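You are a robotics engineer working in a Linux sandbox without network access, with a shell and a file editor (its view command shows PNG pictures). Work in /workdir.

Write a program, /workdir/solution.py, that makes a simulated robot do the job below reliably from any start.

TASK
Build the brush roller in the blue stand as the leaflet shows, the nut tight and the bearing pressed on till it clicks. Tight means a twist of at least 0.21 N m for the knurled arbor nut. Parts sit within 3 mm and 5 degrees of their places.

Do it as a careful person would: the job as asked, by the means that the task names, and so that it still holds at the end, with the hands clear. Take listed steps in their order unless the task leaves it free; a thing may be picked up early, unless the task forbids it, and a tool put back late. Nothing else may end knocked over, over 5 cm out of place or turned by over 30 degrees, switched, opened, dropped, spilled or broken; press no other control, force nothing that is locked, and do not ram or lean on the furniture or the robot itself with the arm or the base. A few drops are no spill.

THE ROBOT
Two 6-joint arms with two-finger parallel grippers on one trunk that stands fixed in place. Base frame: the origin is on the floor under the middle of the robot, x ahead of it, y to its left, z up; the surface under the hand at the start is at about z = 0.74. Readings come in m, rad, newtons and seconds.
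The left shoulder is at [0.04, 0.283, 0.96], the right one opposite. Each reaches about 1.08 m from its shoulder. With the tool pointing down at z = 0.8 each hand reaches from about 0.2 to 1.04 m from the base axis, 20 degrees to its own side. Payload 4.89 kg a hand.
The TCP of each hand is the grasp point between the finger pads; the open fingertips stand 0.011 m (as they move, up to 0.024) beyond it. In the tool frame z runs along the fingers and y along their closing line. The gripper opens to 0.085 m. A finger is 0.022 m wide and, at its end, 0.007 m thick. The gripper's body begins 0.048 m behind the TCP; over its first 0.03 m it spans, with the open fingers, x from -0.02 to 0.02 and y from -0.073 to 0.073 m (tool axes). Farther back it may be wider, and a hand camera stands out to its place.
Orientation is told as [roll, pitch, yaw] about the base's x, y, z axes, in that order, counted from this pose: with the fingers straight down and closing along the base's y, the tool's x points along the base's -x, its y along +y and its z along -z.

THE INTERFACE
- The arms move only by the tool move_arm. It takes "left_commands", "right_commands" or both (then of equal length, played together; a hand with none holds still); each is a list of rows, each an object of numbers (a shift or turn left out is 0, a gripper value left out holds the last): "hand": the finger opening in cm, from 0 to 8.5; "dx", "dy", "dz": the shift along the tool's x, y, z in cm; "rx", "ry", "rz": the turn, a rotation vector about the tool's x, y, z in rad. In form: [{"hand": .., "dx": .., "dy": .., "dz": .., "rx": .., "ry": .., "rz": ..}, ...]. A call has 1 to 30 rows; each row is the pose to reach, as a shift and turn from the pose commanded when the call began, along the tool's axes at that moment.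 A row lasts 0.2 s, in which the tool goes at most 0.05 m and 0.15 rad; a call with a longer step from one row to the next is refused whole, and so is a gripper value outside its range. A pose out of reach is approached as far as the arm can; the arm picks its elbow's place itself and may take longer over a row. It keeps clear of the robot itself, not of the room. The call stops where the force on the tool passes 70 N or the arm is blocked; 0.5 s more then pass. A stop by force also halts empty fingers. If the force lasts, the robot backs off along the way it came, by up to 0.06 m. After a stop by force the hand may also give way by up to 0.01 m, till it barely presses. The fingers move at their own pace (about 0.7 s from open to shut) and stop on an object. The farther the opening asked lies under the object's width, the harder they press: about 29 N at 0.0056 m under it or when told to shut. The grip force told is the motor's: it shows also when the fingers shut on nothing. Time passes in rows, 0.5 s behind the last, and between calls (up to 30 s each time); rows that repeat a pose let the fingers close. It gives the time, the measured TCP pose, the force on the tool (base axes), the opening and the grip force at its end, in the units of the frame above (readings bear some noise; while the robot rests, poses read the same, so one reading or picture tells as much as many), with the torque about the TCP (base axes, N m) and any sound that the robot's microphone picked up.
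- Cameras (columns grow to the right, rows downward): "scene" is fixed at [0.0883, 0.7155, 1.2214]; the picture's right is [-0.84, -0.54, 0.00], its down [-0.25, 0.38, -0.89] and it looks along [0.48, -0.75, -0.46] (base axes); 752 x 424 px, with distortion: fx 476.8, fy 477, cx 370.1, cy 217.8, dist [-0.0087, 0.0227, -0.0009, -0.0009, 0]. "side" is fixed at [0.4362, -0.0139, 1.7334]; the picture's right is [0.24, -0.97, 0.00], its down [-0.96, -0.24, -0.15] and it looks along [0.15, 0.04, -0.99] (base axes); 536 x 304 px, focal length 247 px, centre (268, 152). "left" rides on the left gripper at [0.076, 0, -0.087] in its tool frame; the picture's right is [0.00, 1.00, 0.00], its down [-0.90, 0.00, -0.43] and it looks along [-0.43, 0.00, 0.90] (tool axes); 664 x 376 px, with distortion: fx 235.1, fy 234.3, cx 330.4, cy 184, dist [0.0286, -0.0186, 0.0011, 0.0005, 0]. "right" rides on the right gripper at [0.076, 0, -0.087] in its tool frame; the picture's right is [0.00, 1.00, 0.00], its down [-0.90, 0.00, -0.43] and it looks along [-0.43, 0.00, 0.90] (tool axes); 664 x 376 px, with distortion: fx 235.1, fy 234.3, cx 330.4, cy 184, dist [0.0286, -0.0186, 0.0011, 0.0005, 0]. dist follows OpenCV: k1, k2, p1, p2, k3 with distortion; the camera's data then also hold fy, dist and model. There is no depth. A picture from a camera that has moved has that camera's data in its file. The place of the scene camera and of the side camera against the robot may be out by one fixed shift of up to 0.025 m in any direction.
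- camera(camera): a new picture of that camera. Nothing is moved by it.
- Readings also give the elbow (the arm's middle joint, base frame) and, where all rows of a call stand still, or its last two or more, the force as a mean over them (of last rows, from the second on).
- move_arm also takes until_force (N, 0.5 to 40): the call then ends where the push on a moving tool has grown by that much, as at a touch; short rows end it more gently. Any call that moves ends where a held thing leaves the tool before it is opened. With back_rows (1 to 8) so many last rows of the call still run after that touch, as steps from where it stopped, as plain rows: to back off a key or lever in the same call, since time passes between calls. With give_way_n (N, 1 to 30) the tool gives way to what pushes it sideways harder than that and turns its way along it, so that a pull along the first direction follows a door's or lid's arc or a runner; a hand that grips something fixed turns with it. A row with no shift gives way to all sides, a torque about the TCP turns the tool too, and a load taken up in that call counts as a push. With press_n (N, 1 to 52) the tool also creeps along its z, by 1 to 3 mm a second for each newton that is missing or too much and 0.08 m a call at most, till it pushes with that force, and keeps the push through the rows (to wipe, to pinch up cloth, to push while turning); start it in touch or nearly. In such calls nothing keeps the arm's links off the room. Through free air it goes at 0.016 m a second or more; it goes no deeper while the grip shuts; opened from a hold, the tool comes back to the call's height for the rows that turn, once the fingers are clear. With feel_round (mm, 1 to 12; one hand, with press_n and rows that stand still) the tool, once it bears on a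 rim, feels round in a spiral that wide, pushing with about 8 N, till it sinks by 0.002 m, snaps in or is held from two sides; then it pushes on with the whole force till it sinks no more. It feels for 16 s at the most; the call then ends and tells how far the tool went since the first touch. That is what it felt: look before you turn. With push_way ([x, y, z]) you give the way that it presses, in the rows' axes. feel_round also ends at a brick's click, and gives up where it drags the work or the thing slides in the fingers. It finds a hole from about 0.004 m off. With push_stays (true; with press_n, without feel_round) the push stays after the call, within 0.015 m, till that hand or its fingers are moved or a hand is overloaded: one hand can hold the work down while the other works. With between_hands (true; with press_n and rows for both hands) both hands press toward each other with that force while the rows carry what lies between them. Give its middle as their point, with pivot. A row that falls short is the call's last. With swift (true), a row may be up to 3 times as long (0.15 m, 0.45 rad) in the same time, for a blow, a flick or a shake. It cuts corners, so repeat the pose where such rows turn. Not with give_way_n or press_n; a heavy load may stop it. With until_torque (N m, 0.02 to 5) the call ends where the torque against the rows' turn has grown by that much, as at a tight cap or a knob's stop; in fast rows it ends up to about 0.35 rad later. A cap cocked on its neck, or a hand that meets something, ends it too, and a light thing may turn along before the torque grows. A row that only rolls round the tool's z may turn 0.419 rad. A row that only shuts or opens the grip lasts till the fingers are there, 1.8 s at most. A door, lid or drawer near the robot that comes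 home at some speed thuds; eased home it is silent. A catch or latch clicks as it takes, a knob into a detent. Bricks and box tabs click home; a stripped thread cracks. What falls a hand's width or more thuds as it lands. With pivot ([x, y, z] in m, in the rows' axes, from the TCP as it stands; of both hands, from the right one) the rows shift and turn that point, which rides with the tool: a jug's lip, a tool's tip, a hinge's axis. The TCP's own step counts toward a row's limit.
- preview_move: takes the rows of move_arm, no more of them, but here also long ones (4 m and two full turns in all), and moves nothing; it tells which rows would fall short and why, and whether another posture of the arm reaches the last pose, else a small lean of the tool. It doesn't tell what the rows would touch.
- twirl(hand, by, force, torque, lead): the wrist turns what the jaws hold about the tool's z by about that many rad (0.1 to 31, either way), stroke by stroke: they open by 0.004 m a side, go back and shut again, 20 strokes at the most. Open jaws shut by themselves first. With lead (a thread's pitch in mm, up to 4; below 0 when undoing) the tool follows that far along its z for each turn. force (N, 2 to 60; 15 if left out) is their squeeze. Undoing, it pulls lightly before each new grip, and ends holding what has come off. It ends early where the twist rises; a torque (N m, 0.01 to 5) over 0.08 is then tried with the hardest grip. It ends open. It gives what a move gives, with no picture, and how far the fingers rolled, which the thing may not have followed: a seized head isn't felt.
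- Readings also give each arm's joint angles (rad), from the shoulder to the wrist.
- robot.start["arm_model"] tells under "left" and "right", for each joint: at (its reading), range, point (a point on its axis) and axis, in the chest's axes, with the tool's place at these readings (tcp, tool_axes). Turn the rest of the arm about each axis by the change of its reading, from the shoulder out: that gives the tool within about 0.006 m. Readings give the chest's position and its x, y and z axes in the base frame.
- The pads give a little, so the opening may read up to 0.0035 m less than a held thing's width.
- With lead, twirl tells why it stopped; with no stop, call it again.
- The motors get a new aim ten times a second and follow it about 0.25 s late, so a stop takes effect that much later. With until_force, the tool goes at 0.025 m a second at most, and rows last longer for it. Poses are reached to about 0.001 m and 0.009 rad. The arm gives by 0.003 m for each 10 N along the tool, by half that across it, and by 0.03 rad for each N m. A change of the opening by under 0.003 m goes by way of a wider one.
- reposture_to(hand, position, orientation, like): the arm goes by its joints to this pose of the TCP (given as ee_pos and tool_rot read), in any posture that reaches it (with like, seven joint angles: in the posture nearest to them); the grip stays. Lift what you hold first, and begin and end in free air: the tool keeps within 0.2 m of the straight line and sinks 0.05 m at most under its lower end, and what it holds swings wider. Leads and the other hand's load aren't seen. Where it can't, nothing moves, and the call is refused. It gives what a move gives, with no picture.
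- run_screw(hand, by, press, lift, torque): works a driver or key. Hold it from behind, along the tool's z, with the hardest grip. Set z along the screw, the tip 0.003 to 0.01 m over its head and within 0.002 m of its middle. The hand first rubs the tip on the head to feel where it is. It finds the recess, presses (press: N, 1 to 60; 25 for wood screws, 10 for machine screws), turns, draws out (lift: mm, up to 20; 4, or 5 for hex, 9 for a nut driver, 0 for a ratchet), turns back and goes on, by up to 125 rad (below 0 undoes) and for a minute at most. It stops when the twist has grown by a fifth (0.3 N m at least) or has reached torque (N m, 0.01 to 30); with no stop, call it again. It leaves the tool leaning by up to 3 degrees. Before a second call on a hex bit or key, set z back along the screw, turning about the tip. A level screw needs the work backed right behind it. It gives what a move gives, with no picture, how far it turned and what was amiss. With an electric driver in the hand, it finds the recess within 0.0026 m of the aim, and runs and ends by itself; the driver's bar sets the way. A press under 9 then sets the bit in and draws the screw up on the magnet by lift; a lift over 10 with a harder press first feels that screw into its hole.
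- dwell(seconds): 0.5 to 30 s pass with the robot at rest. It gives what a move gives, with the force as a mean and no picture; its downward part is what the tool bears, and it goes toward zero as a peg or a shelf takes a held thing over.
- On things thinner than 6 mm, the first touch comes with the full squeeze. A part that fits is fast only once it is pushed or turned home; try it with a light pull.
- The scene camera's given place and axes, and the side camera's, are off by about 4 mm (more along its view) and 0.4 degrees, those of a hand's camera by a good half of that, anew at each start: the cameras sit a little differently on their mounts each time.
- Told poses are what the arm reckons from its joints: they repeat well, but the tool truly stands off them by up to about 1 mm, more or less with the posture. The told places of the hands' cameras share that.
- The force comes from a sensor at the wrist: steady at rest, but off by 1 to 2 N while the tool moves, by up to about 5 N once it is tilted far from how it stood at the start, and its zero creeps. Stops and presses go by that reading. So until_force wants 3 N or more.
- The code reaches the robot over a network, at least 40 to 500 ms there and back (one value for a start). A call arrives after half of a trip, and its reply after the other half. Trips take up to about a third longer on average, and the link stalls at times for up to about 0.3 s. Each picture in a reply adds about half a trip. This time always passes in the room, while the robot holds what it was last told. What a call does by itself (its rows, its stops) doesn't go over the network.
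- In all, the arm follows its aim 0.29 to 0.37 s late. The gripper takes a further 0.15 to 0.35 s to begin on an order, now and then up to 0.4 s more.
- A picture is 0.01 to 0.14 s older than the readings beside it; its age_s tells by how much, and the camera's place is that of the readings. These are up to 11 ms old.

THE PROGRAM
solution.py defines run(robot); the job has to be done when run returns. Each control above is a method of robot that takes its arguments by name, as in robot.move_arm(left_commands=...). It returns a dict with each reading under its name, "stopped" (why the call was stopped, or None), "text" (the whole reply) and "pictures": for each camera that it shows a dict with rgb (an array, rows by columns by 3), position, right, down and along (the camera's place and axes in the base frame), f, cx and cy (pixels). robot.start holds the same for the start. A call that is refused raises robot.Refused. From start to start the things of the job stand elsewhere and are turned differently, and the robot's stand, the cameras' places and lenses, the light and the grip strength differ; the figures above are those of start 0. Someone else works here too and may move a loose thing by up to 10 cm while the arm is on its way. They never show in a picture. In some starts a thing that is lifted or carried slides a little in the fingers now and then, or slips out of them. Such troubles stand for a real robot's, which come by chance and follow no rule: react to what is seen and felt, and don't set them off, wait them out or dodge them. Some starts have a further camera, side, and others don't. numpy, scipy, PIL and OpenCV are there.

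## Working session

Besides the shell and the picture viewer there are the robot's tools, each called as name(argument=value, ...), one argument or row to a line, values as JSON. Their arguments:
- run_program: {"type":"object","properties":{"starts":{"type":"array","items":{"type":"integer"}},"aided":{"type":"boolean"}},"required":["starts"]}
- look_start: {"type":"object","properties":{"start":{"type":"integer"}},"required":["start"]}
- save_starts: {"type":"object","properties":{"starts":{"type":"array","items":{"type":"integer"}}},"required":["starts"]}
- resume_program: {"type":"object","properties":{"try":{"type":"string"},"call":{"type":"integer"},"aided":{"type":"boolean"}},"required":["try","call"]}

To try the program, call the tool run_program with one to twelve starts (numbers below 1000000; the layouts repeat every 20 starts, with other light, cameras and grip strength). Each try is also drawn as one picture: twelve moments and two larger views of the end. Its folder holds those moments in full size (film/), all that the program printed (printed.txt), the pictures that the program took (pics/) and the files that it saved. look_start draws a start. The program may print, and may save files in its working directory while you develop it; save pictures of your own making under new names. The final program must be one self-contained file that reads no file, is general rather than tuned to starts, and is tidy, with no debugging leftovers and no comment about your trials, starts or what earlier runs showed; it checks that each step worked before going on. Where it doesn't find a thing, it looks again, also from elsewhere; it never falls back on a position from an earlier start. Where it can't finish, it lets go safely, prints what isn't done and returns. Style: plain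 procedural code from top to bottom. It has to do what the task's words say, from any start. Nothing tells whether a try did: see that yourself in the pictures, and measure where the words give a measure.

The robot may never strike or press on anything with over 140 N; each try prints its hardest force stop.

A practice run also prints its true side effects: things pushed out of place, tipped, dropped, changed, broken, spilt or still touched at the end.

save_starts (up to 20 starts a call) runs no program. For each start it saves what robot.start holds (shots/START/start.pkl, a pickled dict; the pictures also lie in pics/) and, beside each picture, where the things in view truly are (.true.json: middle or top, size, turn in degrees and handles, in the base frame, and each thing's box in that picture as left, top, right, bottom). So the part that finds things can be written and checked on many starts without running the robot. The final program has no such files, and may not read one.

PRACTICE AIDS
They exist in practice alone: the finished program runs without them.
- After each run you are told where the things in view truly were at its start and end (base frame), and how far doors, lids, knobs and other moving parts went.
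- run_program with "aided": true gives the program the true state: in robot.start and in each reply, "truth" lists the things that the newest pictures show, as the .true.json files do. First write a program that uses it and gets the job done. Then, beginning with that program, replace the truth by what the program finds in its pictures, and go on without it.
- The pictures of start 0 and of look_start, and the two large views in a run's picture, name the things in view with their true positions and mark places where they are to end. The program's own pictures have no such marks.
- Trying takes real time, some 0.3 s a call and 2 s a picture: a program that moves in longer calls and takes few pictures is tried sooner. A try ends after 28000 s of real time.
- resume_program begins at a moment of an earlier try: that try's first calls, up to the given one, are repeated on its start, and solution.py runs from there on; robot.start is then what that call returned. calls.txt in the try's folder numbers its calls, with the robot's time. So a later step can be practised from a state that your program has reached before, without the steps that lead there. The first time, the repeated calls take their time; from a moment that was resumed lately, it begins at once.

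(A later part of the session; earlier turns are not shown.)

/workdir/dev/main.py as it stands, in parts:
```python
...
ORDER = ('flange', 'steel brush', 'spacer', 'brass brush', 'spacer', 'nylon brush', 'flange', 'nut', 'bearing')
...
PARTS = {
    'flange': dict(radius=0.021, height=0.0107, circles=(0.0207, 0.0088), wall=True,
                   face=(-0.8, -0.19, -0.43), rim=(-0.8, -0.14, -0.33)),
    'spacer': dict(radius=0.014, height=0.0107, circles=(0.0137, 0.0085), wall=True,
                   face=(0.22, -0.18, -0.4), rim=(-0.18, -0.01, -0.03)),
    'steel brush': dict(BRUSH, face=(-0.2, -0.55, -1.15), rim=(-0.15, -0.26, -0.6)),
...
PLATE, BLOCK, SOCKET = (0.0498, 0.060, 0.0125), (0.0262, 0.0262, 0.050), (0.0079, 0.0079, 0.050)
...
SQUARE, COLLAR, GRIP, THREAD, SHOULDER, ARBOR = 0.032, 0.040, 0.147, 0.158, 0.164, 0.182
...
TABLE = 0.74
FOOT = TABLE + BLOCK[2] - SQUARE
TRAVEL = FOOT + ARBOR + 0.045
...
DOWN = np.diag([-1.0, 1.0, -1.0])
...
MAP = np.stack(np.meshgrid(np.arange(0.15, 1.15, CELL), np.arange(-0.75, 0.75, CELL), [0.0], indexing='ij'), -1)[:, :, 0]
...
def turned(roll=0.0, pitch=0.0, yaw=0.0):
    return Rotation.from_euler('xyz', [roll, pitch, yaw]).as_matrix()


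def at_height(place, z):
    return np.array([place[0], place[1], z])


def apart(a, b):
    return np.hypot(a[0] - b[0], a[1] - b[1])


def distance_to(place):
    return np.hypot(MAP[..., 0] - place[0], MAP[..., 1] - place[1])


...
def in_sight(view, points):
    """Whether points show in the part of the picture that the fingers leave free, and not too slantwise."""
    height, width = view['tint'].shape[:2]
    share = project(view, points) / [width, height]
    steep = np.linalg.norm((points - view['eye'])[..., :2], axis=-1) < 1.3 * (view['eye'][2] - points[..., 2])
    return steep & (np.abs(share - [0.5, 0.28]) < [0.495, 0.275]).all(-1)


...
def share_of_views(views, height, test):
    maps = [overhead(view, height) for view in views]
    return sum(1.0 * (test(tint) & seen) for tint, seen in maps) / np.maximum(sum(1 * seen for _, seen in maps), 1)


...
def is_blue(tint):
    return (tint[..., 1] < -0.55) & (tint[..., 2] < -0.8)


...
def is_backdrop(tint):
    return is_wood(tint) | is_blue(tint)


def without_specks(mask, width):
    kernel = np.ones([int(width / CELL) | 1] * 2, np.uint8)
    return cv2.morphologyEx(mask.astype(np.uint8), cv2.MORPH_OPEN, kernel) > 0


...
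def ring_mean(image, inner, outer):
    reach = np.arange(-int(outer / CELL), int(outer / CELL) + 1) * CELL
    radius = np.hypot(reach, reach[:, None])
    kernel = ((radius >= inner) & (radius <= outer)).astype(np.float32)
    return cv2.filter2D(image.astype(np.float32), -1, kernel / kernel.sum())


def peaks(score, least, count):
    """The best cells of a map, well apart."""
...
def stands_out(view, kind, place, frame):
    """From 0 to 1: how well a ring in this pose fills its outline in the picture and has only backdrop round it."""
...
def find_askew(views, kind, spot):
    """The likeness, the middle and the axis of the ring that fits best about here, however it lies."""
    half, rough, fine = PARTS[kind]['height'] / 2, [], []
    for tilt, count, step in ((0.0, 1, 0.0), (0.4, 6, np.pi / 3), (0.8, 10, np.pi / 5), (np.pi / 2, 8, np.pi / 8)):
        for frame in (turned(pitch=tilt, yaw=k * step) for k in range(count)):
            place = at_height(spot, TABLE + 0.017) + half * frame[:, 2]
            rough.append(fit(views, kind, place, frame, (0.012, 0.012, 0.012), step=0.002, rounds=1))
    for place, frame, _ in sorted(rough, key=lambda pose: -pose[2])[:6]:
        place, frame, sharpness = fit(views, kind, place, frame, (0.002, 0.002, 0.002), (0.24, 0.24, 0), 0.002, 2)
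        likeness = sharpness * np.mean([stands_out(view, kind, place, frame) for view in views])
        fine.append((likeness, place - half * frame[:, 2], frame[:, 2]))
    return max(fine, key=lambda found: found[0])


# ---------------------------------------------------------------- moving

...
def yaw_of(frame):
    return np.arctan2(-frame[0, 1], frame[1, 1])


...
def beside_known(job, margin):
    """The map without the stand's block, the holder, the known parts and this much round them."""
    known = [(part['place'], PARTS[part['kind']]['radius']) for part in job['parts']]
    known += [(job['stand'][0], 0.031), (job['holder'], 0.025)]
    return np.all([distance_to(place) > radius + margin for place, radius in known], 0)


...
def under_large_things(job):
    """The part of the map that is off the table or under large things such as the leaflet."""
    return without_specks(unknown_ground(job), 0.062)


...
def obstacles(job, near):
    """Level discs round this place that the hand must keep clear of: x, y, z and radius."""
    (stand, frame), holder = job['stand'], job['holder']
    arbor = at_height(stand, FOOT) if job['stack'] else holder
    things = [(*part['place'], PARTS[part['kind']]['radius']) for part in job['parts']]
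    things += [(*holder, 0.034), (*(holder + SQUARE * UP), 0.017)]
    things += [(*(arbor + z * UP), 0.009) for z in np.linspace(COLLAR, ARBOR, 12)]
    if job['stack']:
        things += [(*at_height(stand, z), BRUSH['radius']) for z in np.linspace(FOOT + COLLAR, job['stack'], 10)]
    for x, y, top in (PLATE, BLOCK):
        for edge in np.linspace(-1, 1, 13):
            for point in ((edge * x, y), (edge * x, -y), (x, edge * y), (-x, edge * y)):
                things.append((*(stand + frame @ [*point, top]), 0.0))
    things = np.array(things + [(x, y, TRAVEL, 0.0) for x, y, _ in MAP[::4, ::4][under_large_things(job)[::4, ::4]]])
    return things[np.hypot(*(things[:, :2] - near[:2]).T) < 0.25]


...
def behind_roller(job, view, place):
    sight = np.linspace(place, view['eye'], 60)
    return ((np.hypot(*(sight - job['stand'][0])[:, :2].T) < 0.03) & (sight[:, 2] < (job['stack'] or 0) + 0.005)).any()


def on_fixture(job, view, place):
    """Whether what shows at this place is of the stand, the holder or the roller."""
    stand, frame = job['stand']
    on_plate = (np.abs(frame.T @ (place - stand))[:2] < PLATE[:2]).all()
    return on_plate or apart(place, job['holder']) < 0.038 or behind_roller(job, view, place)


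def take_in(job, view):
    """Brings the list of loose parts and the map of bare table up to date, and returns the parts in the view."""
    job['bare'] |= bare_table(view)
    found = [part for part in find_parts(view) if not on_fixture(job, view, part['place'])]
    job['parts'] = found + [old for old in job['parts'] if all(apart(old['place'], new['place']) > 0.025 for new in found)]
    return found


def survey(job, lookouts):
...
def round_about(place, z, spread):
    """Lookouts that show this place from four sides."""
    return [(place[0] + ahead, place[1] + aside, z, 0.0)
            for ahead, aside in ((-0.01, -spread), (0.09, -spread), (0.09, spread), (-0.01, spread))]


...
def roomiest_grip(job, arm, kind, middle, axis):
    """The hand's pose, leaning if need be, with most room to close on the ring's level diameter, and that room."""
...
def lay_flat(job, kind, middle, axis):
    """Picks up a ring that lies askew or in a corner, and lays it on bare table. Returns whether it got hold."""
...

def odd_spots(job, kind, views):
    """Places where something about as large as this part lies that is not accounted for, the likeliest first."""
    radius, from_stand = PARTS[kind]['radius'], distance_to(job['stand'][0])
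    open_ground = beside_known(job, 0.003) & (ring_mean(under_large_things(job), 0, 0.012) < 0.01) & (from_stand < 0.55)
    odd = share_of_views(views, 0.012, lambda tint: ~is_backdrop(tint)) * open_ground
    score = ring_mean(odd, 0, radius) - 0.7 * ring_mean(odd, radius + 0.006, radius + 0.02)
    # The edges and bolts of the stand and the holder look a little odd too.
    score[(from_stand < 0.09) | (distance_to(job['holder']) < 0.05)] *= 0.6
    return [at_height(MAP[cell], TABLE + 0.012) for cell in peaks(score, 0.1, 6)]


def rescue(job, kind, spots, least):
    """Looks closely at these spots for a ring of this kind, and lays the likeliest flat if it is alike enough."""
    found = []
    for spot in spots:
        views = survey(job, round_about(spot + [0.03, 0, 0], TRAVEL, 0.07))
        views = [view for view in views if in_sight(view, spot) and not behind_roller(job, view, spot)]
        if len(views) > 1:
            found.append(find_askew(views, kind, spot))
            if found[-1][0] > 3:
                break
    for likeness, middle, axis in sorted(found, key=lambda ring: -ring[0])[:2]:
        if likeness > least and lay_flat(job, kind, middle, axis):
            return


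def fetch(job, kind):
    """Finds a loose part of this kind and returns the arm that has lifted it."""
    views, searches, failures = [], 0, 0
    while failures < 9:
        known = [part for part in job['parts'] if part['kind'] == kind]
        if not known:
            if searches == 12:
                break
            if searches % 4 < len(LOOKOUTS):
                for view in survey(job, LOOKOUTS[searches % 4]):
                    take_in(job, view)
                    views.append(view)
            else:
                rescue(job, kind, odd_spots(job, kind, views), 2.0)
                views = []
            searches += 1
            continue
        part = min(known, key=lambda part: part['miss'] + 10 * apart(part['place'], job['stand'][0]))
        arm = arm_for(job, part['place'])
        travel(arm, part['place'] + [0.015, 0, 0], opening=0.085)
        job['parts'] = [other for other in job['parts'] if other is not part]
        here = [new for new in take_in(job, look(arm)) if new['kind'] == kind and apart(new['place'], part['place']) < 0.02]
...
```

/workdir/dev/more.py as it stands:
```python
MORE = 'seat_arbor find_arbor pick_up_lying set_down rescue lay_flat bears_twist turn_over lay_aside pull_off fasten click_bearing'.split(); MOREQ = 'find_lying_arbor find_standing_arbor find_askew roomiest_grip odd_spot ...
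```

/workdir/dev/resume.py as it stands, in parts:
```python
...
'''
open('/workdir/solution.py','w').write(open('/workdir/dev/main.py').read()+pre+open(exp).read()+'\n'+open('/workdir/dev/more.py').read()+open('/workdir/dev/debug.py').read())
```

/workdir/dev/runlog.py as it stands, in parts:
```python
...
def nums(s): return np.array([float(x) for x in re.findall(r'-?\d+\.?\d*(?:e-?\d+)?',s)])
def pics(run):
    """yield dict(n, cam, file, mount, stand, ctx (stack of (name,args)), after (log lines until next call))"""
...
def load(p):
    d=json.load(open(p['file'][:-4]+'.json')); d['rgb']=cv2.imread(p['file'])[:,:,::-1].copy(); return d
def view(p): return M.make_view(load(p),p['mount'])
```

View /tmp/m.png

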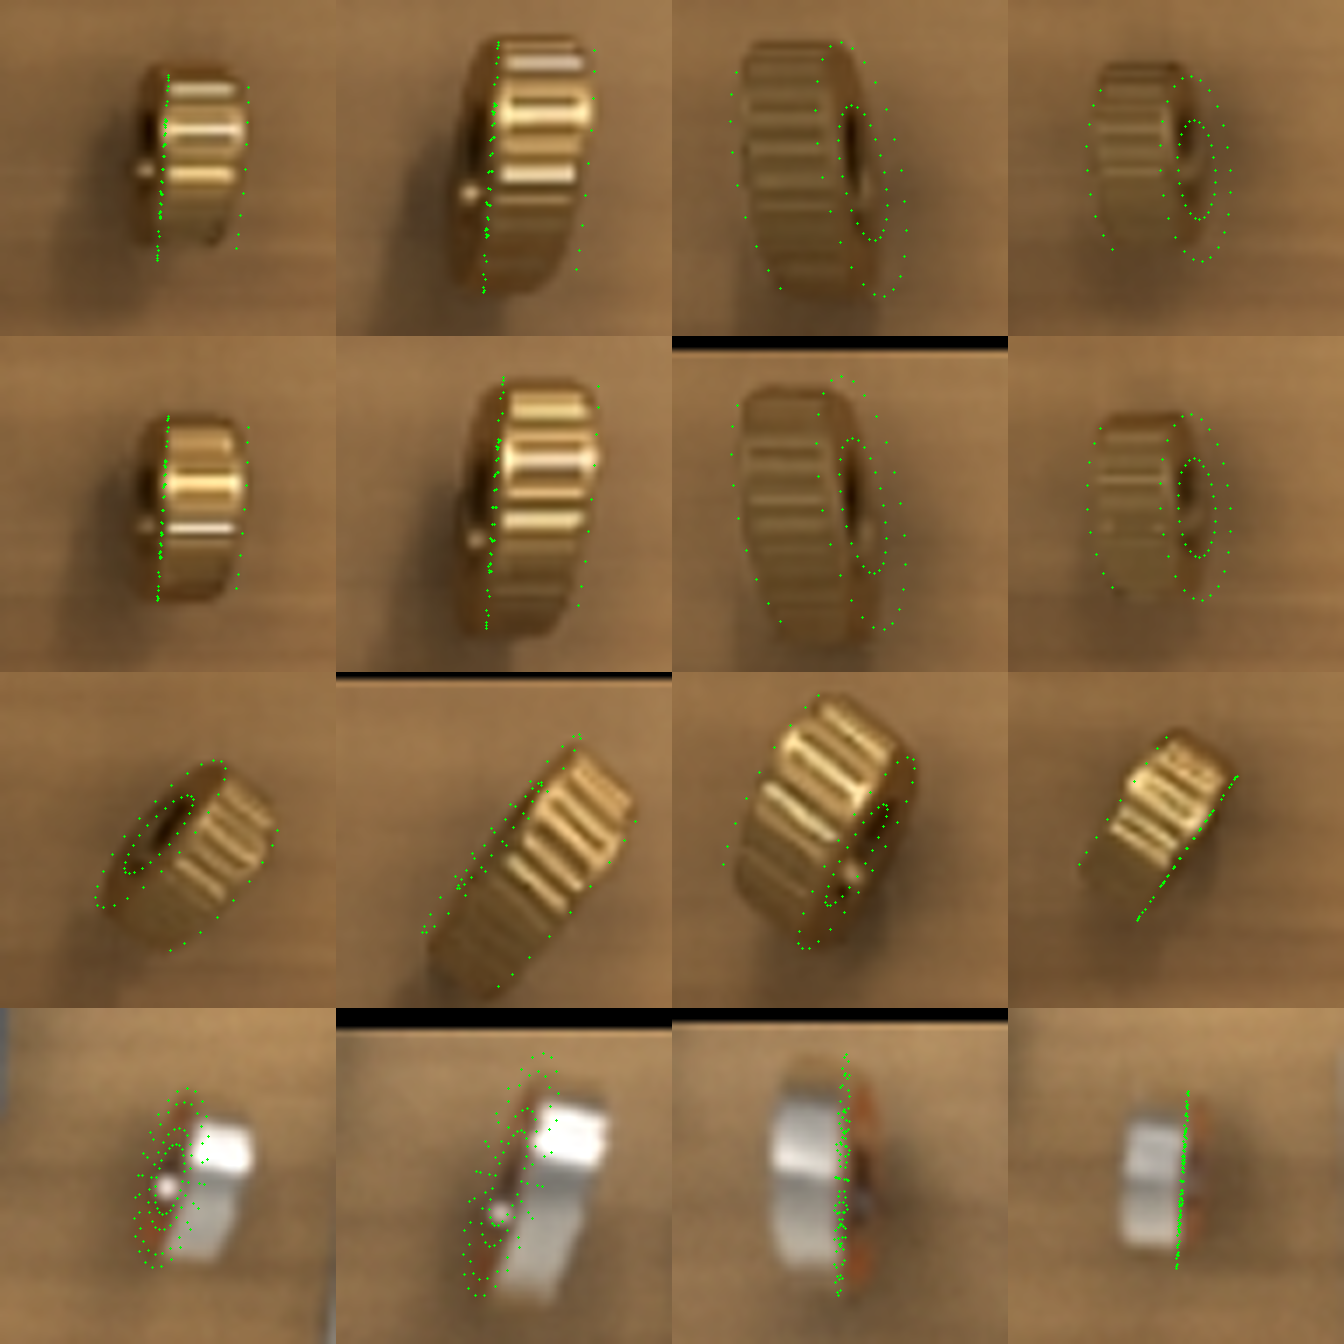

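```bash
cd /workdir && python3 - <<'E'
s=open('dev/main.py').read()
old=s[s.index("        likeness = sharpness * np.mean([stands_out"):s.index("# ---------------------------------------------------------------- moving")]
s=s.replace(old,'''        share = np.mean([stands_out(view, kind, place, frame) for view in views])
        fine.append((sharpness, share, place - half * frame[:, 2], frame[:, 2]))
    _, _, middle, axis = max(fine, key=lambda pose: pose[0] + pose[1])
    return max(sharpness * share for sharpness, share, _, _ in fine), middle, axis


''')
s=s.replace('"""The likeness, the middle and the axis of the ring that fits best about here, however it lies."""','"""How much this spot looks like such a ring, however it lies, and the middle and the axis that fit best."""')
s=s.replace("    for x, y, top in (PLATE, BLOCK):\n        for edge","    for x, y, z in (PLATE, *((*BLOCK[:2], z) for z in np.linspace(PLATE[2], BLOCK[2], 4))):\n        for edge")
s=s.replace("things.append((*(stand + frame @ [*point, top]), 0.0))","things.append((*(stand + frame @ [*point, z]), 0.0))")
a=s.index('def odd_spots('); b=s.index('def fetch(')
s=s[:a]+'''def odd_spots(job, kind, views):
    """Places where something about as large as this part lies that is not accounted for, the likeliest first."""
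    radius, from_stand, plate = PARTS[kind]['radius'], distance_to(job['stand'][0]), on_plate(job, MAP)
    odd = share_of_views(views, 0.012, lambda tint: ~np.where(plate, is_blue(tint), is_backdrop(tint)))
    odd *= beside_known(job, 0.003)
    open_ground = (ring_mean(under_large_things(job), 0, 0.012) < 0.01) & (from_stand < 0.55)
    score = ring_mean(odd * open_ground, 0, radius) - 0.7 * ring_mean(odd, radius + 0.006, radius + 0.02)
    # The edges and bolts of the stand and the holder look a little odd too.
    score[(from_stand < 0.09) | (distance_to(job['holder']) < 0.05)] *= 0.6
    return [at_height(MAP[cell], TABLE + 0.012) for cell in peaks(score, 0.1, 6)]


def rescue(job, kind, spots, least):
    """Looks closely at these spots for a ring of this kind, and lays the likeliest flat if it is alike enough."""
    found = []
    for rank, spot in enumerate(spots):
        views = survey(job, round_about(spot + [0.03, 0, 0], TRAVEL, 0.07))
        views = [view for view in views if in_sight(view, spot) and not behind_roller(job, view, spot)]
        if len(views) > 1:
            likeness, middle, axis = find_askew(views, kind, spot)
            found.append((likeness - 0.15 * rank, middle, axis))
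            if likeness > 3:
                break
    for likeness, middle, axis in sorted(found, key=lambda ring: -ring[0])[:2]:
        if likeness > least and lay_flat(job, kind, middle, axis):
            return


'''+s[b:]
s=s.replace("odd_spots(job, kind, views), 2.0)","odd_spots(job, kind, views), 1.5)")
a=s.index('def on_fixture('); b=s.index('def take_in(')
s=s[:a]+'''def on_plate(job, places):
    stand, frame = job['stand']
    return (np.abs((places - stand) @ frame)[..., :2] < PLATE[:2]).all(-1)


def on_fixture(job, view, place):
    """Whether what shows at this place is of the stand, the holder or the roller."""
    return on_plate(job, place) or apart(place, job['holder']) < 0.038 or behind_roller(job, view, place)


'''+s[b:]
open('dev/main.py','w').write(s)
E
cat > dev/t_odd6.py <<'E'
import sys,pickle,time; sys.path.insert(0,'/workdir/dev')
from main import *
from runlog import *
from multiprocessing import Pool
cv2.setNumThreads(1)
np.set_printoptions(precision=0,suppress=True,linewidth=200)
C=[c for c in pickle.load(open('/tmp/cases3.pkl','rb')) if c['run'].startswith('022')]
def add(run,t0,kind,centre):
    L=open(f'/workdir/runs/{run}/log.txt').read().split('\n'); P={p['n']:p for p in pics(run)}
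    i=next(i for i,l in enumerate(L) if 'odd_spots' in l and float(l.split()[0])>t0)
    D=[m for m in (re.search(r'DROP (.*?) (plate|holder) \[.*?\] stand \[(.*?)\] R\[(.*?)\] holder \[(.*?)\]',l) for l in L[:i]) if m][-1]
    n_on=sum('put_on -> ' in l for l in L[:i])
    job=dict(stand=(nums(D[3])/1000,turned(yaw=np.radians(nums(D[4])[2]))),holder=nums(D[5])/1000,stack=FOOT+COLLAR+sum(PARTS[k]['height'] for k in ORDER[:n_on]),parts=[],bare=np.zeros(MAP.shape[:2],bool))
    C.append(dict(run=run,kind=kind,centre=np.array(centre),job=job,pics=[P[int(re.search(r'#(\d+)',l)[1])] for l in L[:i] if ' PIC ' in l][-16:]))
add('026_start64',580,'nut',(.708,.237)); add('026_start72',1300,'bearing',(.695,-.047)); add('026_start77',1000,'nut',(.576,.102)); add('026_start77',1200,'nut',(.576,.102))
add('026_start73',400,'flange',(.698,.058)); add('026_start74',800,'bearing',(.710,.194)); add('026_start76',900,'bearing',(.673,.072)); add('026_start78',300,'spacer',(.645,.282)); add('026_start61',550,'spacer',(.663,.160))
def f(k):
    c=C[k]; job=c['job']; kind=c['kind']; V=[view(p) for p in c['pics']]
    if 'woods' in c: job['bare']=np.any([without_specks(np.unpackbits(w)[:MAP[...,0].size].reshape(MAP.shape[:2]),0.018) for w in c['woods']],0)
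    else:
        for v in V: take_in(job,v)
    job['parts']=[p for p in job['parts'] if apart(p['place'],c['centre'])>0.02]
    print(k,c['run'],kind,' '.join('*%s*'%((s-at_height(c['centre'],s[2]))[:2]*1000) if apart(s,c['centre'])<0.02 else str(s[:2]*1000) for s in odd_spots(job,kind,V)),flush=True)
    if c['run']=='026_start72':
        arm=dict(frame=DOWN,side=-1,name='right',reply={'right_joint angles':[0.0]})
        for w in (-0.5,0,0.5):
            arm['reply']['right_joint angles']=[w]
            p,fr,g=roomiest_grip(job,arm,'bearing',np.array([.6946,-.0474,.7578]),np.array([-.02,.035,.999])); print('   grip',p*1000,np.degrees(yaw_of(fr)),fr[:,2]*100,g)
Pool(2).map(f,range(len(C)),1)
E
time timeout 570 python3 dev/t_odd6.py
```

```text
0 022_start60 flange *[ 2. -1.]* [636.   6.] [636.  96.] [640. 170.] [554.  52.] [588. 142.]
1 022_start60 flange *[ 2. -1.]* [636.   6.] [636.  96.] [640. 170.] [556.  50.] [588. 142.]
2 022_start61 spacer *[ 1. -3.]* [736. 232.] [736. 286.] [604. 108.] [604.  82.] [682. 136.]
3 022_start61 spacer *[ 1. -3.]* [736. 232.] [736. 286.] [604. 110.] [682. 136.] [696. 236.]
4 022_start64 spacer *[0. 1.]* [738. 134.] [696. 136.] [736. 186.] [604. -12.] [604.  14.]
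5 022_start64 spacer *[0. 1.]* [696. 136.] [740. 134.] [736. 186.] [604.  10.] [604. -16.]
7 022_start70 spacer *[1. 0.]* [736.  82.] [738. 134.] [604. -38.] [696.  86.] [604. -66.]
6 022_start70 spacer *[ 1. -2.]* [606. -40.] [738. 134.] [604. -66.] [696.  86.] [680.  -2.]
8 022_start70 spacer *[1. 0.]* [736.  82.] [606. -40.] [738. 134.] [606. -66.] [696.  86.]
9 022_start71 spacer *[0. 1.]* [ 992. -182.] [686. 134.] [644. 136.] [640. -36.] [552.   4.]
11 026_start72 bearing *[ 3. -1.]* [734. 134.] [678.   4.] [736.  82.] [604. -48.] [690. -98.]
10 026_start64 nut *[ 2. -1.]* [736. 186.] [606.  -4.] [738. 134.] [690. -48.] [674.  50.]
12 026_start77 nut *[ 0. -2.]* [638.  16.] [686. 186.] [558.  52.] [638.  82.] [648.  42.]
   grip [700. -47. 775.] -177.6169164905552 [-30.  -1. -96.] 0.003895792265343572
   grip [703. -42. 773.] -148.96902673401405 [-25. -15. -96.] -0.0007928779122190928
   grip [700. -48. 775.] 177.6169164905552 [-30.   1. -96.] 0.0037210087594596146
13 026_start77 nut *[ 4. -4.]* [638.   0.] [686. 186.] [558.  50.] [648.  42.] [612.   0.]
14 026_start73 flange *[2. 0.]* [682. 144.] [660. 156.] [680. 228.] [630. 150.] [676.  50.]
15 026_start74 bearing *[2. 0.]* [676. 148.] [678. 228.] [604. 106.] [736. 234.] [688.  48.]
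16 026_start76 bearing *[ 1. -2.]* [740. 136.] [986. 140.] [686. -54.] [694. 136.] [734. 184.]
17 026_start78 spacer *[-1.  4.]* [688. 232.] [646. 234.] [642. 112.] [640.  62.] [688. 288.]
18 026_start61 spacer *[ 3. -4.]* [736. 232.] [604. 110.] [736. 286.] [682. 136.] [688.  46.]
real	1m36.541s
user	2m33.902s
sys	0m21.836s
```

```bash
cd /workdir && python3 - <<'E'
import pickle
s=pickle.load(open('shots/3/start.pkl','rb'))
for side in ('left','right'):
    m=s['arm_model'][side]
    print(side,[ (j['range']) for j in (m['joints'] if 'joints' in m else m)])
E
grep -n "linspace(-2" dev/main.py
```

```text
616:    yaws = yaw_of(arm['frame']) - wrist(arm) + np.linspace(-2.9, 2.9, 59)
908:    for yaw in yaw_of(arm['frame']) - wrist(arm) + np.linspace(-2.6, 2.6, 53):Traceback (most recent call last):
  File "<stdin>", line 5, in <module>
TypeError: string indices must be integers, not 'str'
```

```bash
cd /workdir && python3 - <<'E'
import pickle
s=pickle.load(open('shots/3/start.pkl','rb'))
print(str(s['arm_model']['left'])[:1500])
E
```

```text
{'at': [0.13561, 0.18937, 0.0, 1.55579, 1.74655, 1.57062, 0.13544], 'range': [[-2.96706, 2.96706], [-1.65806, 1.95477], [0.0, 0.0], [0.03491, 2.86234], [-1.15192, 4.76475], [-2.96706, 2.96706], [-3.05433, 3.05433]], 'point': [[0.06, 0.42, 0.0], [0.0414, 0.2833, 0.0], [0.0414, 0.2833, 0.0], [0.1383, 0.4023, 0.4174], [0.5208, 0.3501, 0.3494], [0.5037, 0.2243, 0.3494], [0.6029, 0.2107, 0.2496]], 'axis': [[0.0, 0.0, -1.0], [0.1351, 0.9908, 0.0], [0.0, 0.0, 0.0], [0.1351, 0.9908, 0.0], [-0.1351, -0.9908, 0.0], [0.9908, -0.1351, 0.0015], [-0.0014, 0.0004, 1.0]], 'slides': [False, False, False, False, False, False, False], 'tcp': [0.6031, 0.2106, 0.1075], 'tool_axes': [[-1.0, 0.0001, -0.0014], [0.0001, 1.0, -0.0004], [0.0014, -0.0004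, -1.0]]}
```

```bash
cd /workdir && sed -i 's/np.linspace(-2.6, 2.6, 53)/np.linspace(-2.8, 2.8, 57)/' dev/main.py && cat dev/main.py dev/exp_drop3.py dev/more.py dev/debug.py > solution.py; python3 -m py_compile solution.py && rm -rf __pycache__
```

```text
(no output)
```

run_program(
  starts=[64,72,79,80,81,82,83,84,85,86,87,88],
  aided=true,
)

```text
start 64: the program ran to its end; ended at 1124 s after 594 calls; force stops 0; side effects: none; picture: runs/027_start64/film.png
truly, at the start (base frame, m): arbor middle [0.72, 0.16, 0.839], turned -78.0 degrees; arbor flange middle [0.78, -0.051, 0.745], turned 32.0 degrees; steel wheel brush middle [0.658, -0.093, 0.75], turned -68.0 degrees; spacer ring middle [0.698, 0.316, 0.745], turned 164.0 degrees; brass wheel brush middle [0.528, -0.037, 0.75], turned -59.0 degrees; spacer ring middle [0.655, 0.391, 0.745], turned -105.0 degrees; nylon wheel brush middle [0.725, -0.35, 0.75], turned 140.0 degrees; arbor flange middle [0.82, 0.109, 0.745], turned -73.0 degrees; knurled arbor nut middle [0.729, -0.202, 0.747], turned -171.0 degrees; ball bearing middle [0.489, -0.239, 0.745], turned -101.0 degrees
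truly, at the end (base frame, m): arbor middle [0.65, 0.0, 0.849], turned -88.0 degrees; arbor flange middle [0.65, 0.0, 0.898], turned 4.0 degrees; steel wheel brush middle [0.65, 0.0, 0.819], turned -156.0 degrees; spacer ring middle [0.65, 0.0, 0.835], turned 136.0 degrees; brass wheel brush middle [0.65, 0.0, 0.851], turned -106.0 degrees; spacer ring middle [0.65, 0.001, 0.867], turned 127.0 degrees; nylon wheel brush middle [0.65, 0.0, 0.882], turned 128.0 degrees; arbor flange middle [0.65, 0.0, 0.803], turned -82.0 degrees; knurled arbor nut middle [0.65, 0.0, 0.911], turned -98.0 degrees; ball bearing middle [0.65, 0.0, 0.927], turned 179.0 degrees
The brush roller is built.
sim time 1124.1

start 72: the program ran to its end; ended at 834 s after 395 calls; force stops 0; side effects: none; picture: runs/027_start72/film.png
truly, at the start (base frame, m): arbor middle [0.72, 0.11, 0.839], turned -78.0 degrees; arbor flange middle [0.565, 0.184, 0.745], turned 164.0 degrees; steel wheel brush middle [0.696, -0.313, 0.75], turned -97.0 degrees; spacer ring middle [0.841, 0.041, 0.745], turned 70.0 degrees; brass wheel brush middle [0.796, -0.141, 0.75], turned -98.0 degrees; spacer ring middle [0.715, 0.295, 0.745], turned -86.0 degrees; nylon wheel brush middle [0.501, -0.381, 0.75], turned 74.0 degrees; arbor flange middle [0.797, 0.183, 0.745], turned 131.0 degrees; knurled arbor nut middle [0.86, -0.335, 0.747], turned 75.0 degrees; ball bearing middle [0.504, -0.125, 0.745], turned 169.0 degrees
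truly, at the end (base frame, m): arbor middle [0.65, -0.05, 0.849], turned -89.0 degrees; arbor flange middle [0.565, 0.184, 0.745], turned 164.0 degrees; steel wheel brush middle [0.65, -0.05, 0.819], turned -101.0 degrees; spacer ring middle [0.65, -0.05, 0.835], turned 63.0 degrees; brass wheel brush middle [0.468, 0.45, 0.75], turned 10.0 degrees; spacer ring middle [0.715, 0.295, 0.745], turned -86.0 degrees; nylon wheel brush middle [0.501, -0.381, 0.75], turned 74.0 degrees; arbor flange middle [0.65, -0.05, 0.803], turned 118.0 degrees; knurled arbor nut middle [0.86, -0.335, 0.747], turned 75.0 degrees; ball bearing middle [0.504, -0.125, 0.745], turned 169.0 degrees
Stopped: the brass brush could not be picked up. Not done: brass brush, spacer, nylon brush, flange, nut, bearing.
sim time 834.3

start 79: the program ran to its end; ended at 1191 s after 589 calls; force stops 0; side effects: none; picture: runs/027_start79/film.png
truly, at the start (base frame, m): arbor middle [0.67, 0.31, 0.839], turned -78.0 degrees; arbor flange middle [0.498, 0.48, 0.745], turned -168.0 degrees; steel wheel brush middle [0.75, -0.063, 0.75], turned 99.0 degrees; spacer ring middle [0.658, 0.4, 0.745], turned 58.0 degrees; brass wheel brush middle [0.462, -0.224, 0.75], turned 92.0 degrees; spacer ring middle [0.603, 0.52, 0.745], turned -78.0 degrees; nylon wheel brush middle [0.754, 0.156, 0.75], turned 131.0 degrees; arbor flange middle [0.512, 0.214, 0.745], turned 82.0 degrees; knurled arbor nut middle [0.556, -0.307, 0.747], turned 31.0 degrees; ball bearing middle [0.594, 0.017, 0.745], turned 38.0 degrees; supply carton middle [1.025, -0.36, 0.79], turned -94.0 degrees
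truly, at the end (base frame, m): arbor middle [0.6, 0.15, 0.849], turned -90.0 degrees; arbor flange middle [0.6, 0.15, 0.899], turned -171.0 degrees; steel wheel brush middle [0.6, 0.15, 0.819], turned 99.0 degrees; spacer ring middle [0.6, 0.15, 0.835], turned 32.0 degrees; brass wheel brush middle [0.6, 0.15, 0.851], turned 174.0 degrees; spacer ring middle [0.6, 0.15, 0.867], turned -75.0 degrees; nylon wheel brush middle [0.6, 0.15, 0.883], turned 130.0 degrees; arbor flange middle [0.6, 0.15, 0.803], turned 69.0 degrees; knurled arbor nut middle [0.537, 0.188, 0.757], turned -95.0 degrees; ball bearing middle [0.594, 0.017, 0.745], turned 38.0 degrees
Stopped: the nut could not be picked up. Not done: nut, bearing.
sim time 1191.2

start 80: the program ran to its end; ended at 941 s after 479 calls; force stops 0; side effects: none; picture: runs/027_start80/film.png
truly, at the start (base frame, m): arbor middle [0.67, 0.21, 0.839], turned -78.0 degrees; arbor flange middle [0.587, 0.321, 0.745], turned 175.0 degrees; steel wheel brush middle [0.459, -0.085, 0.75], turned -46.0 degrees; spacer ring middle [0.551, 0.213, 0.745], turned 32.0 degrees; brass wheel brush middle [0.736, 0.058, 0.75], turned 14.0 degrees; spacer ring middle [0.657, 0.39, 0.745], turned 173.0 degrees; nylon wheel brush middle [0.614, -0.145, 0.75], turned 33.0 degrees; arbor flange middle [0.488, 0.407, 0.745], turned -37.0 degrees; knurled arbor nut middle [0.566, -0.219, 0.747], turned -105.0 degrees; ball bearing middle [0.689, -0.024, 0.745], turned -164.0 degrees; leaflet middle [0.958, 0.1, 0.873], turned -86.0 degrees
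truly, at the end (base frame, m): arbor middle [0.6, 0.05, 0.849], turned -92.0 degrees; arbor flange middle [0.6, 0.05, 0.803], turned 170.0 degrees; steel wheel brush middle [0.6, 0.05, 0.819], turned -129.0 degrees; spacer ring middle [0.6, 0.05, 0.835], turned 34.0 degrees; brass wheel brush middle [0.6, 0.05, 0.851], turned 90.0 degrees; spacer ring middle [0.6, 0.05, 0.867], turned -151.0 degrees; nylon wheel brush middle [0.6, 0.05, 0.882], turned 27.0 degrees; arbor flange middle [0.6, 0.05, 0.898], turned -49.0 degrees; knurled arbor nut middle [0.6, 0.05, 0.911], turned -147.0 degrees; ball bearing middle [0.6, 0.05, 0.927], turned 95.0 degrees
The brush roller is built.
sim time 940.8

start 81: the program ran to its end; ended at 770 s after 371 calls; force stops 0; side effects: none; picture: runs/027_start81/film.png
truly, at the start (base frame, m): arbor middle [0.72, 0.26, 0.839], turned -78.0 degrees; arbor flange middle [0.743, 0.405, 0.745], turned -168.0 degrees; steel wheel brush middle [0.799, 0.131, 0.75], turned -57.0 degrees; spacer ring middle [0.586, 0.242, 0.745], turned -49.0 degrees; brass wheel brush middle [0.537, -0.182, 0.75], turned 35.0 degrees; spacer ring middle [0.759, 0.207, 0.745], turned 90.0 degrees; nylon wheel brush middle [0.717, -0.243, 0.75], turned 152.0 degrees; arbor flange middle [0.491, 0.193, 0.745], turned -28.0 degrees; knurled arbor nut middle [0.688, -0.082, 0.747], turned 77.0 degrees; ball bearing middle [0.617, 0.011, 0.745], turned 93.0 degrees
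truly, at the end (base frame, m): arbor middle [0.65, 0.1, 0.849], turned -90.0 degrees; arbor flange middle [0.65, 0.1, 0.803], turned -160.0 degrees; steel wheel brush middle [0.65, 0.1, 0.819], turned -64.0 degrees; spacer ring middle [0.469, 0.449, 0.745], turned -117.0 degrees; brass wheel brush middle [0.65, 0.1, 0.851], turned 32.0 degrees; spacer ring middle [0.65, 0.1, 0.835], turned 125.0 degrees; nylon wheel brush middle [0.717, -0.243, 0.75], turned 152.0 degrees; arbor flange middle [0.491, 0.193, 0.745], turned -28.0 degrees; knurled arbor nut middle [0.688, -0.082, 0.747], turned 77.0 degrees; ball bearing middle [0.617, 0.011, 0.745], turned 93.0 degrees
Stopped: the spacer could not be picked up. Not done: spacer, nylon brush, flange, nut, bearing.
sim time 769.6

start 82: the program ran to its end; ended at 883 s after 422 calls; force stops 0; side effects: none; picture: runs/027_start82/film.png
truly, at the start (base frame, m): arbor middle [0.72, 0.26, 0.839], turned -78.0 degrees; arbor flange middle [0.751, 0.037, 0.745], turned -100.0 degrees; steel wheel brush middle [0.733, -0.201, 0.75], turned 20.0 degrees; spacer ring middle [0.821, 0.497, 0.745], turned -85.0 degrees; brass wheel brush middle [0.589, -0.031, 0.75], turned 21.0 degrees; spacer ring middle [0.811, 0.177, 0.745], turned -129.0 degrees; nylon wheel brush middle [0.625, -0.251, 0.75], turned 110.0 degrees; arbor flange middle [0.501, 0.017, 0.745], turned -65.0 degrees; knurled arbor nut middle [0.763, -0.108, 0.747], turned -54.0 degrees; ball bearing middle [0.52, -0.126, 0.745], turned -136.0 degrees
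truly, at the end (base frame, m): arbor middle [0.65, 0.1, 0.849], turned -89.0 degrees; arbor flange middle [0.65, 0.1, 0.803], turned -102.0 degrees; steel wheel brush middle [0.65, 0.1, 0.819], turned 15.0 degrees; spacer ring middle [0.65, 0.1, 0.867], turned -107.0 degrees; brass wheel brush middle [0.65, 0.1, 0.851], turned 14.0 degrees; spacer ring middle [0.65, 0.1, 0.835], turned 161.0 degrees; nylon wheel brush middle [0.65, 0.1, 0.882], turned 126.0 degrees; arbor flange middle [0.65, 0.1, 0.898], turned -72.0 degrees; knurled arbor nut middle [0.65, 0.1, 0.911], turned -84.0 degrees; ball bearing middle [0.65, 0.1, 0.927], turned -135.0 degrees
The brush roller is built.
sim time 882.5

start 83: the program ran to its end; ended at 917 s after 483 calls; force stops 0; side effects: none; picture: runs/027_start83/film.png
truly, at the start (base frame, m): arbor middle [0.67, 0.21, 0.839], turned -78.0 degrees; arbor flange middle [0.451, 0.173, 0.745], turned 88.0 degrees; steel wheel brush middle [0.646, -0.219, 0.75], turned 69.0 degrees; spacer ring middle [0.559, 0.253, 0.745], turned 158.0 degrees; brass wheel brush middle [0.57, -0.116, 0.75], turned 49.0 degrees; spacer ring middle [0.847, 0.23, 0.745], turned -86.0 degrees; nylon wheel brush middle [0.531, 0.141, 0.75], turned -103.0 degrees; arbor flange middle [0.576, 0.485, 0.745], turned 55.0 degrees; knurled arbor nut middle [0.777, -0.086, 0.747], turned -66.0 degrees; ball bearing middle [0.679, -0.087, 0.745], turned 21.0 degrees
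truly, at the end (base frame, m): arbor middle [0.6, 0.05, 0.849], turned -90.0 degrees; arbor flange middle [0.6, 0.05, 0.803], turned 81.0 degrees; steel wheel brush middle [0.6, 0.05, 0.819], turned 51.0 degrees; spacer ring middle [0.6, 0.05, 0.867], turned 129.0 degrees; brass wheel brush middle [0.6, 0.05, 0.851], turned 47.0 degrees; spacer ring middle [0.601, 0.05, 0.835], turned -21.0 degrees; nylon wheel brush middle [0.6, 0.05, 0.882], turned -83.0 degrees; arbor flange middle [0.6, 0.05, 0.898], turned 22.0 degrees; knurled arbor nut middle [0.6, 0.05, 0.911], turned -94.0 degrees; ball bearing middle [0.6, 0.05, 0.927], turned -69.0 degrees
The brush roller is built.
sim time 916.9

start 84: the program ran to its end; ended at 1157 s after 653 calls; force stops 0; side effects: none; picture: runs/027_start84/film.png
truly, at the start (base frame, m): arbor middle [0.72, 0.16, 0.839], turned -78.0 degrees; arbor flange middle [0.78, -0.051, 0.745], turned 32.0 degrees; steel wheel brush middle [0.658, -0.093, 0.75], turned -68.0 degrees; spacer ring middle [0.698, 0.316, 0.745], turned 164.0 degrees; brass wheel brush middle [0.528, -0.037, 0.75], turned -59.0 degrees; spacer ring middle [0.655, 0.39, 0.745], turned -105.0 degrees; nylon wheel brush middle [0.725, -0.35, 0.75], turned 140.0 degrees; arbor flange middle [0.82, 0.109, 0.745], turned -73.0 degrees; knurled arbor nut middle [0.728, -0.202, 0.747], turned -171.0 degrees; ball bearing middle [0.489, -0.239, 0.745], turned -101.0 degrees
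truly, at the end (base frame, m): arbor middle [0.65, 0.0, 0.849], turned -92.0 degrees; arbor flange middle [0.65, 0.0, 0.803], turned 25.0 degrees; steel wheel brush middle [0.65, 0.0, 0.819], turned -1.0 degrees; spacer ring middle [0.65, 0.0, 0.835], turned 118.0 degrees; brass wheel brush middle [0.65, 0.0, 0.851], turned -70.0 degrees; spacer ring middle [0.65, 0.0, 0.867], turned -3.0 degrees; nylon wheel brush middle [0.65, 0.0, 0.882], turned 120.0 degrees; arbor flange middle [0.65, 0.0, 0.898], turned -63.0 degrees; knurled arbor nut middle [0.65, 0.0, 0.911], turned 125.0 degrees; ball bearing middle [0.65, 0.0, 0.927], turned -102.0 degrees
The brush roller is built.
sim time 1157.4

start 85: the program ran to its end; ended at 1141 s after 559 calls; force stops 0; side effects: none; picture: runs/027_start85/film.png
truly, at the start (base frame, m): arbor middle [0.77, 0.21, 0.839], turned -78.0 degrees; arbor flange middle [0.838, 0.035, 0.745], turned 74.0 degrees; steel wheel brush middle [0.871, -0.06, 0.75], turned 133.0 degrees; spacer ring middle [0.86, 0.121, 0.745], turned -121.0 degrees; brass wheel brush middle [0.797, -0.328, 0.75], turned -32.0 degrees; spacer ring middle [0.547, 0.107, 0.745], turned -53.0 degrees; nylon wheel brush middle [0.625, -0.155, 0.75], turned -54.0 degrees; arbor flange middle [0.786, 0.328, 0.745], turned -48.0 degrees; knurled arbor nut middle [0.695, -0.077, 0.747], turned -118.0 degrees; ball bearing middle [0.787, -0.188, 0.745], turned -55.0 degrees
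truly, at the end (base frame, m): arbor middle [0.7, 0.05, 0.849], turned -89.0 degrees; arbor flange middle [0.7, 0.05, 0.898], turned 66.0 degrees; steel wheel brush middle [0.7, 0.05, 0.819], turned 133.0 degrees; spacer ring middle [0.7, 0.05, 0.835], turned -72.0 degrees; brass wheel brush middle [0.7, 0.05, 0.851], turned -38.0 degrees; spacer ring middle [0.7, 0.05, 0.867], turned -55.0 degrees; nylon wheel brush middle [0.7, 0.05, 0.882], turned -144.0 degrees; arbor flange middle [0.7, 0.05, 0.803], turned -46.0 degrees; knurled arbor nut middle [0.7, 0.05, 0.911], turned 19.0 degrees; ball bearing middle [0.7, 0.05, 0.927], turned -57.0 degrees
The brush roller is built.
sim time 1140.7

start 86: the program ran to its end; ended at 1445 s after 719 calls; force stops 0; side effects: none; picture: runs/027_start86/film.png
truly, at the start (base frame, m): arbor middle [0.67, 0.26, 0.839], turned -78.0 degrees; arbor flange middle [0.503, -0.024, 0.745], turned -121.0 degrees; steel wheel brush middle [0.442, -0.322, 0.75], turned 100.0 degrees; spacer ring middle [0.696, 0.178, 0.745], turned -85.0 degrees; brass wheel brush middle [0.754, 0.095, 0.75], turned 126.0 degrees; spacer ring middle [0.744, 0.301, 0.745], turned 82.0 degrees; nylon wheel brush middle [0.509, -0.149, 0.75], turned -148.0 degrees; arbor flange middle [0.569, 0.397, 0.745], turned 88.0 degrees; knurled arbor nut middle [0.81, -0.315, 0.747], turned -94.0 degrees; ball bearing middle [0.691, -0.094, 0.745], turned 50.0 degrees; leaflet middle [0.931, 0.079, 0.873], turned -89.0 degrees
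truly, at the end (base frame, m): arbor middle [0.6, 0.1, 0.849], turned -92.0 degrees; arbor flange middle [0.6, 0.1, 0.898], turned -134.0 degrees; steel wheel brush middle [0.6, 0.1, 0.819], turned 50.0 degrees; spacer ring middle [0.6, 0.1, 0.835], turned 46.0 degrees; brass wheel brush middle [0.6, 0.1, 0.851], turned -38.0 degrees; spacer ring middle [0.6, 0.1, 0.867], turned 73.0 degrees; nylon wheel brush middle [0.6, 0.1, 0.882], turned -162.0 degrees; arbor flange middle [0.6, 0.1, 0.803], turned 81.0 degrees; knurled arbor nut middle [0.6, 0.1, 0.911], turned -123.0 degrees; ball bearing middle [0.574, 0.045, 0.757], turned 108.0 degrees
Stopped: the bearing could not be picked up. Not done: bearing.
sim time 1444.5

start 87: the program ran to its end; ended at 877 s after 444 calls; force stops 0; side effects: none; picture: runs/027_start87/film.png
truly, at the start (base frame, m): arbor middle [0.72, 0.26, 0.839], turned -78.0 degrees; arbor flange middle [0.61, 0.384, 0.745], turned 100.0 degrees; steel wheel brush middle [0.728, 0.092, 0.75], turned 52.0 degrees; spacer ring middle [0.73, 0.434, 0.745], turned -63.0 degrees; brass wheel brush middle [0.822, 0.005, 0.75], turned 18.0 degrees; spacer ring middle [0.823, 0.292, 0.745], turned 35.0 degrees; nylon wheel brush middle [0.592, -0.069, 0.75], turned -70.0 degrees; arbor flange middle [0.826, 0.206, 0.745], turned 119.0 degrees; knurled arbor nut middle [0.69, -0.143, 0.747], turned 53.0 degrees; ball bearing middle [0.663, -0.285, 0.745], turned 27.0 degrees
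truly, at the end (base frame, m): arbor middle [0.65, 0.1, 0.849], turned -89.0 degrees; arbor flange middle [0.65, 0.1, 0.898], turned 109.0 degrees; steel wheel brush middle [0.65, 0.1, 0.819], turned -121.0 degrees; spacer ring middle [0.65, 0.1, 0.867], turned -74.0 degrees; brass wheel brush middle [0.65, 0.1, 0.851], turned 17.0 degrees; spacer ring middle [0.65, 0.1, 0.835], turned 152.0 degrees; nylon wheel brush middle [0.65, 0.1, 0.882], turned 45.0 degrees; arbor flange middle [0.65, 0.1, 0.803], turned 119.0 degrees; knurled arbor nut middle [0.65, 0.1, 0.911], turned 145.0 degrees; ball bearing middle [0.65, 0.1, 0.927], turned 27.0 degrees
The brush roller is built.
sim time 876.6

start 88: the program ran to its end; ended at 1328 s after 654 calls; force stops 0; side effects: none; picture: runs/027_start88/film.png
truly, at the start (base frame, m): arbor middle [0.67, 0.21, 0.839], turned -78.0 degrees; arbor flange middle [0.728, -0.026, 0.745], turned -40.0 degrees; steel wheel brush middle [0.477, -0.034, 0.75], turned 136.0 degrees; spacer ring middle [0.645, 0.421, 0.745], turned 30.0 degrees; brass wheel brush middle [0.642, -0.182, 0.75], turned -22.0 degrees; spacer ring middle [0.806, 0.061, 0.745], turned 55.0 degrees; nylon wheel brush middle [0.397, -0.177, 0.75], turned -94.0 degrees; arbor flange middle [0.519, 0.258, 0.745], turned 51.0 degrees; knurled arbor nut middle [0.727, -0.194, 0.747], turned -63.0 degrees; ball bearing middle [0.621, -0.088, 0.745], turned -69.0 degrees; supply carton middle [1.025, -0.46, 0.79], turned -94.0 degrees; leaflet middle [0.976, 0.084, 0.873], turned -97.0 degrees
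truly, at the end (base frame, m): arbor middle [0.6, 0.05, 0.849], turned -89.0 degrees; arbor flange middle [0.6, 0.05, 0.803], turned -44.0 degrees; steel wheel brush middle [0.6, 0.05, 0.819], turned 133.0 degrees; spacer ring middle [0.6, 0.05, 0.835], turned 24.0 degrees; brass wheel brush middle [0.6, 0.05, 0.851], turned 5.0 degrees; spacer ring middle [0.6, 0.05, 0.867], turned 69.0 degrees; nylon wheel brush middle [0.6, 0.05, 0.882], turned -101.0 degrees; arbor flange middle [0.6, 0.05, 0.898], turned -180.0 degrees; knurled arbor nut middle [0.6, 0.05, 0.911], turned 168.0 degrees; ball bearing middle [0.6, 0.05, 0.927], turned -75.0 degrees
The brush roller is built.
sim time 1328.1
```

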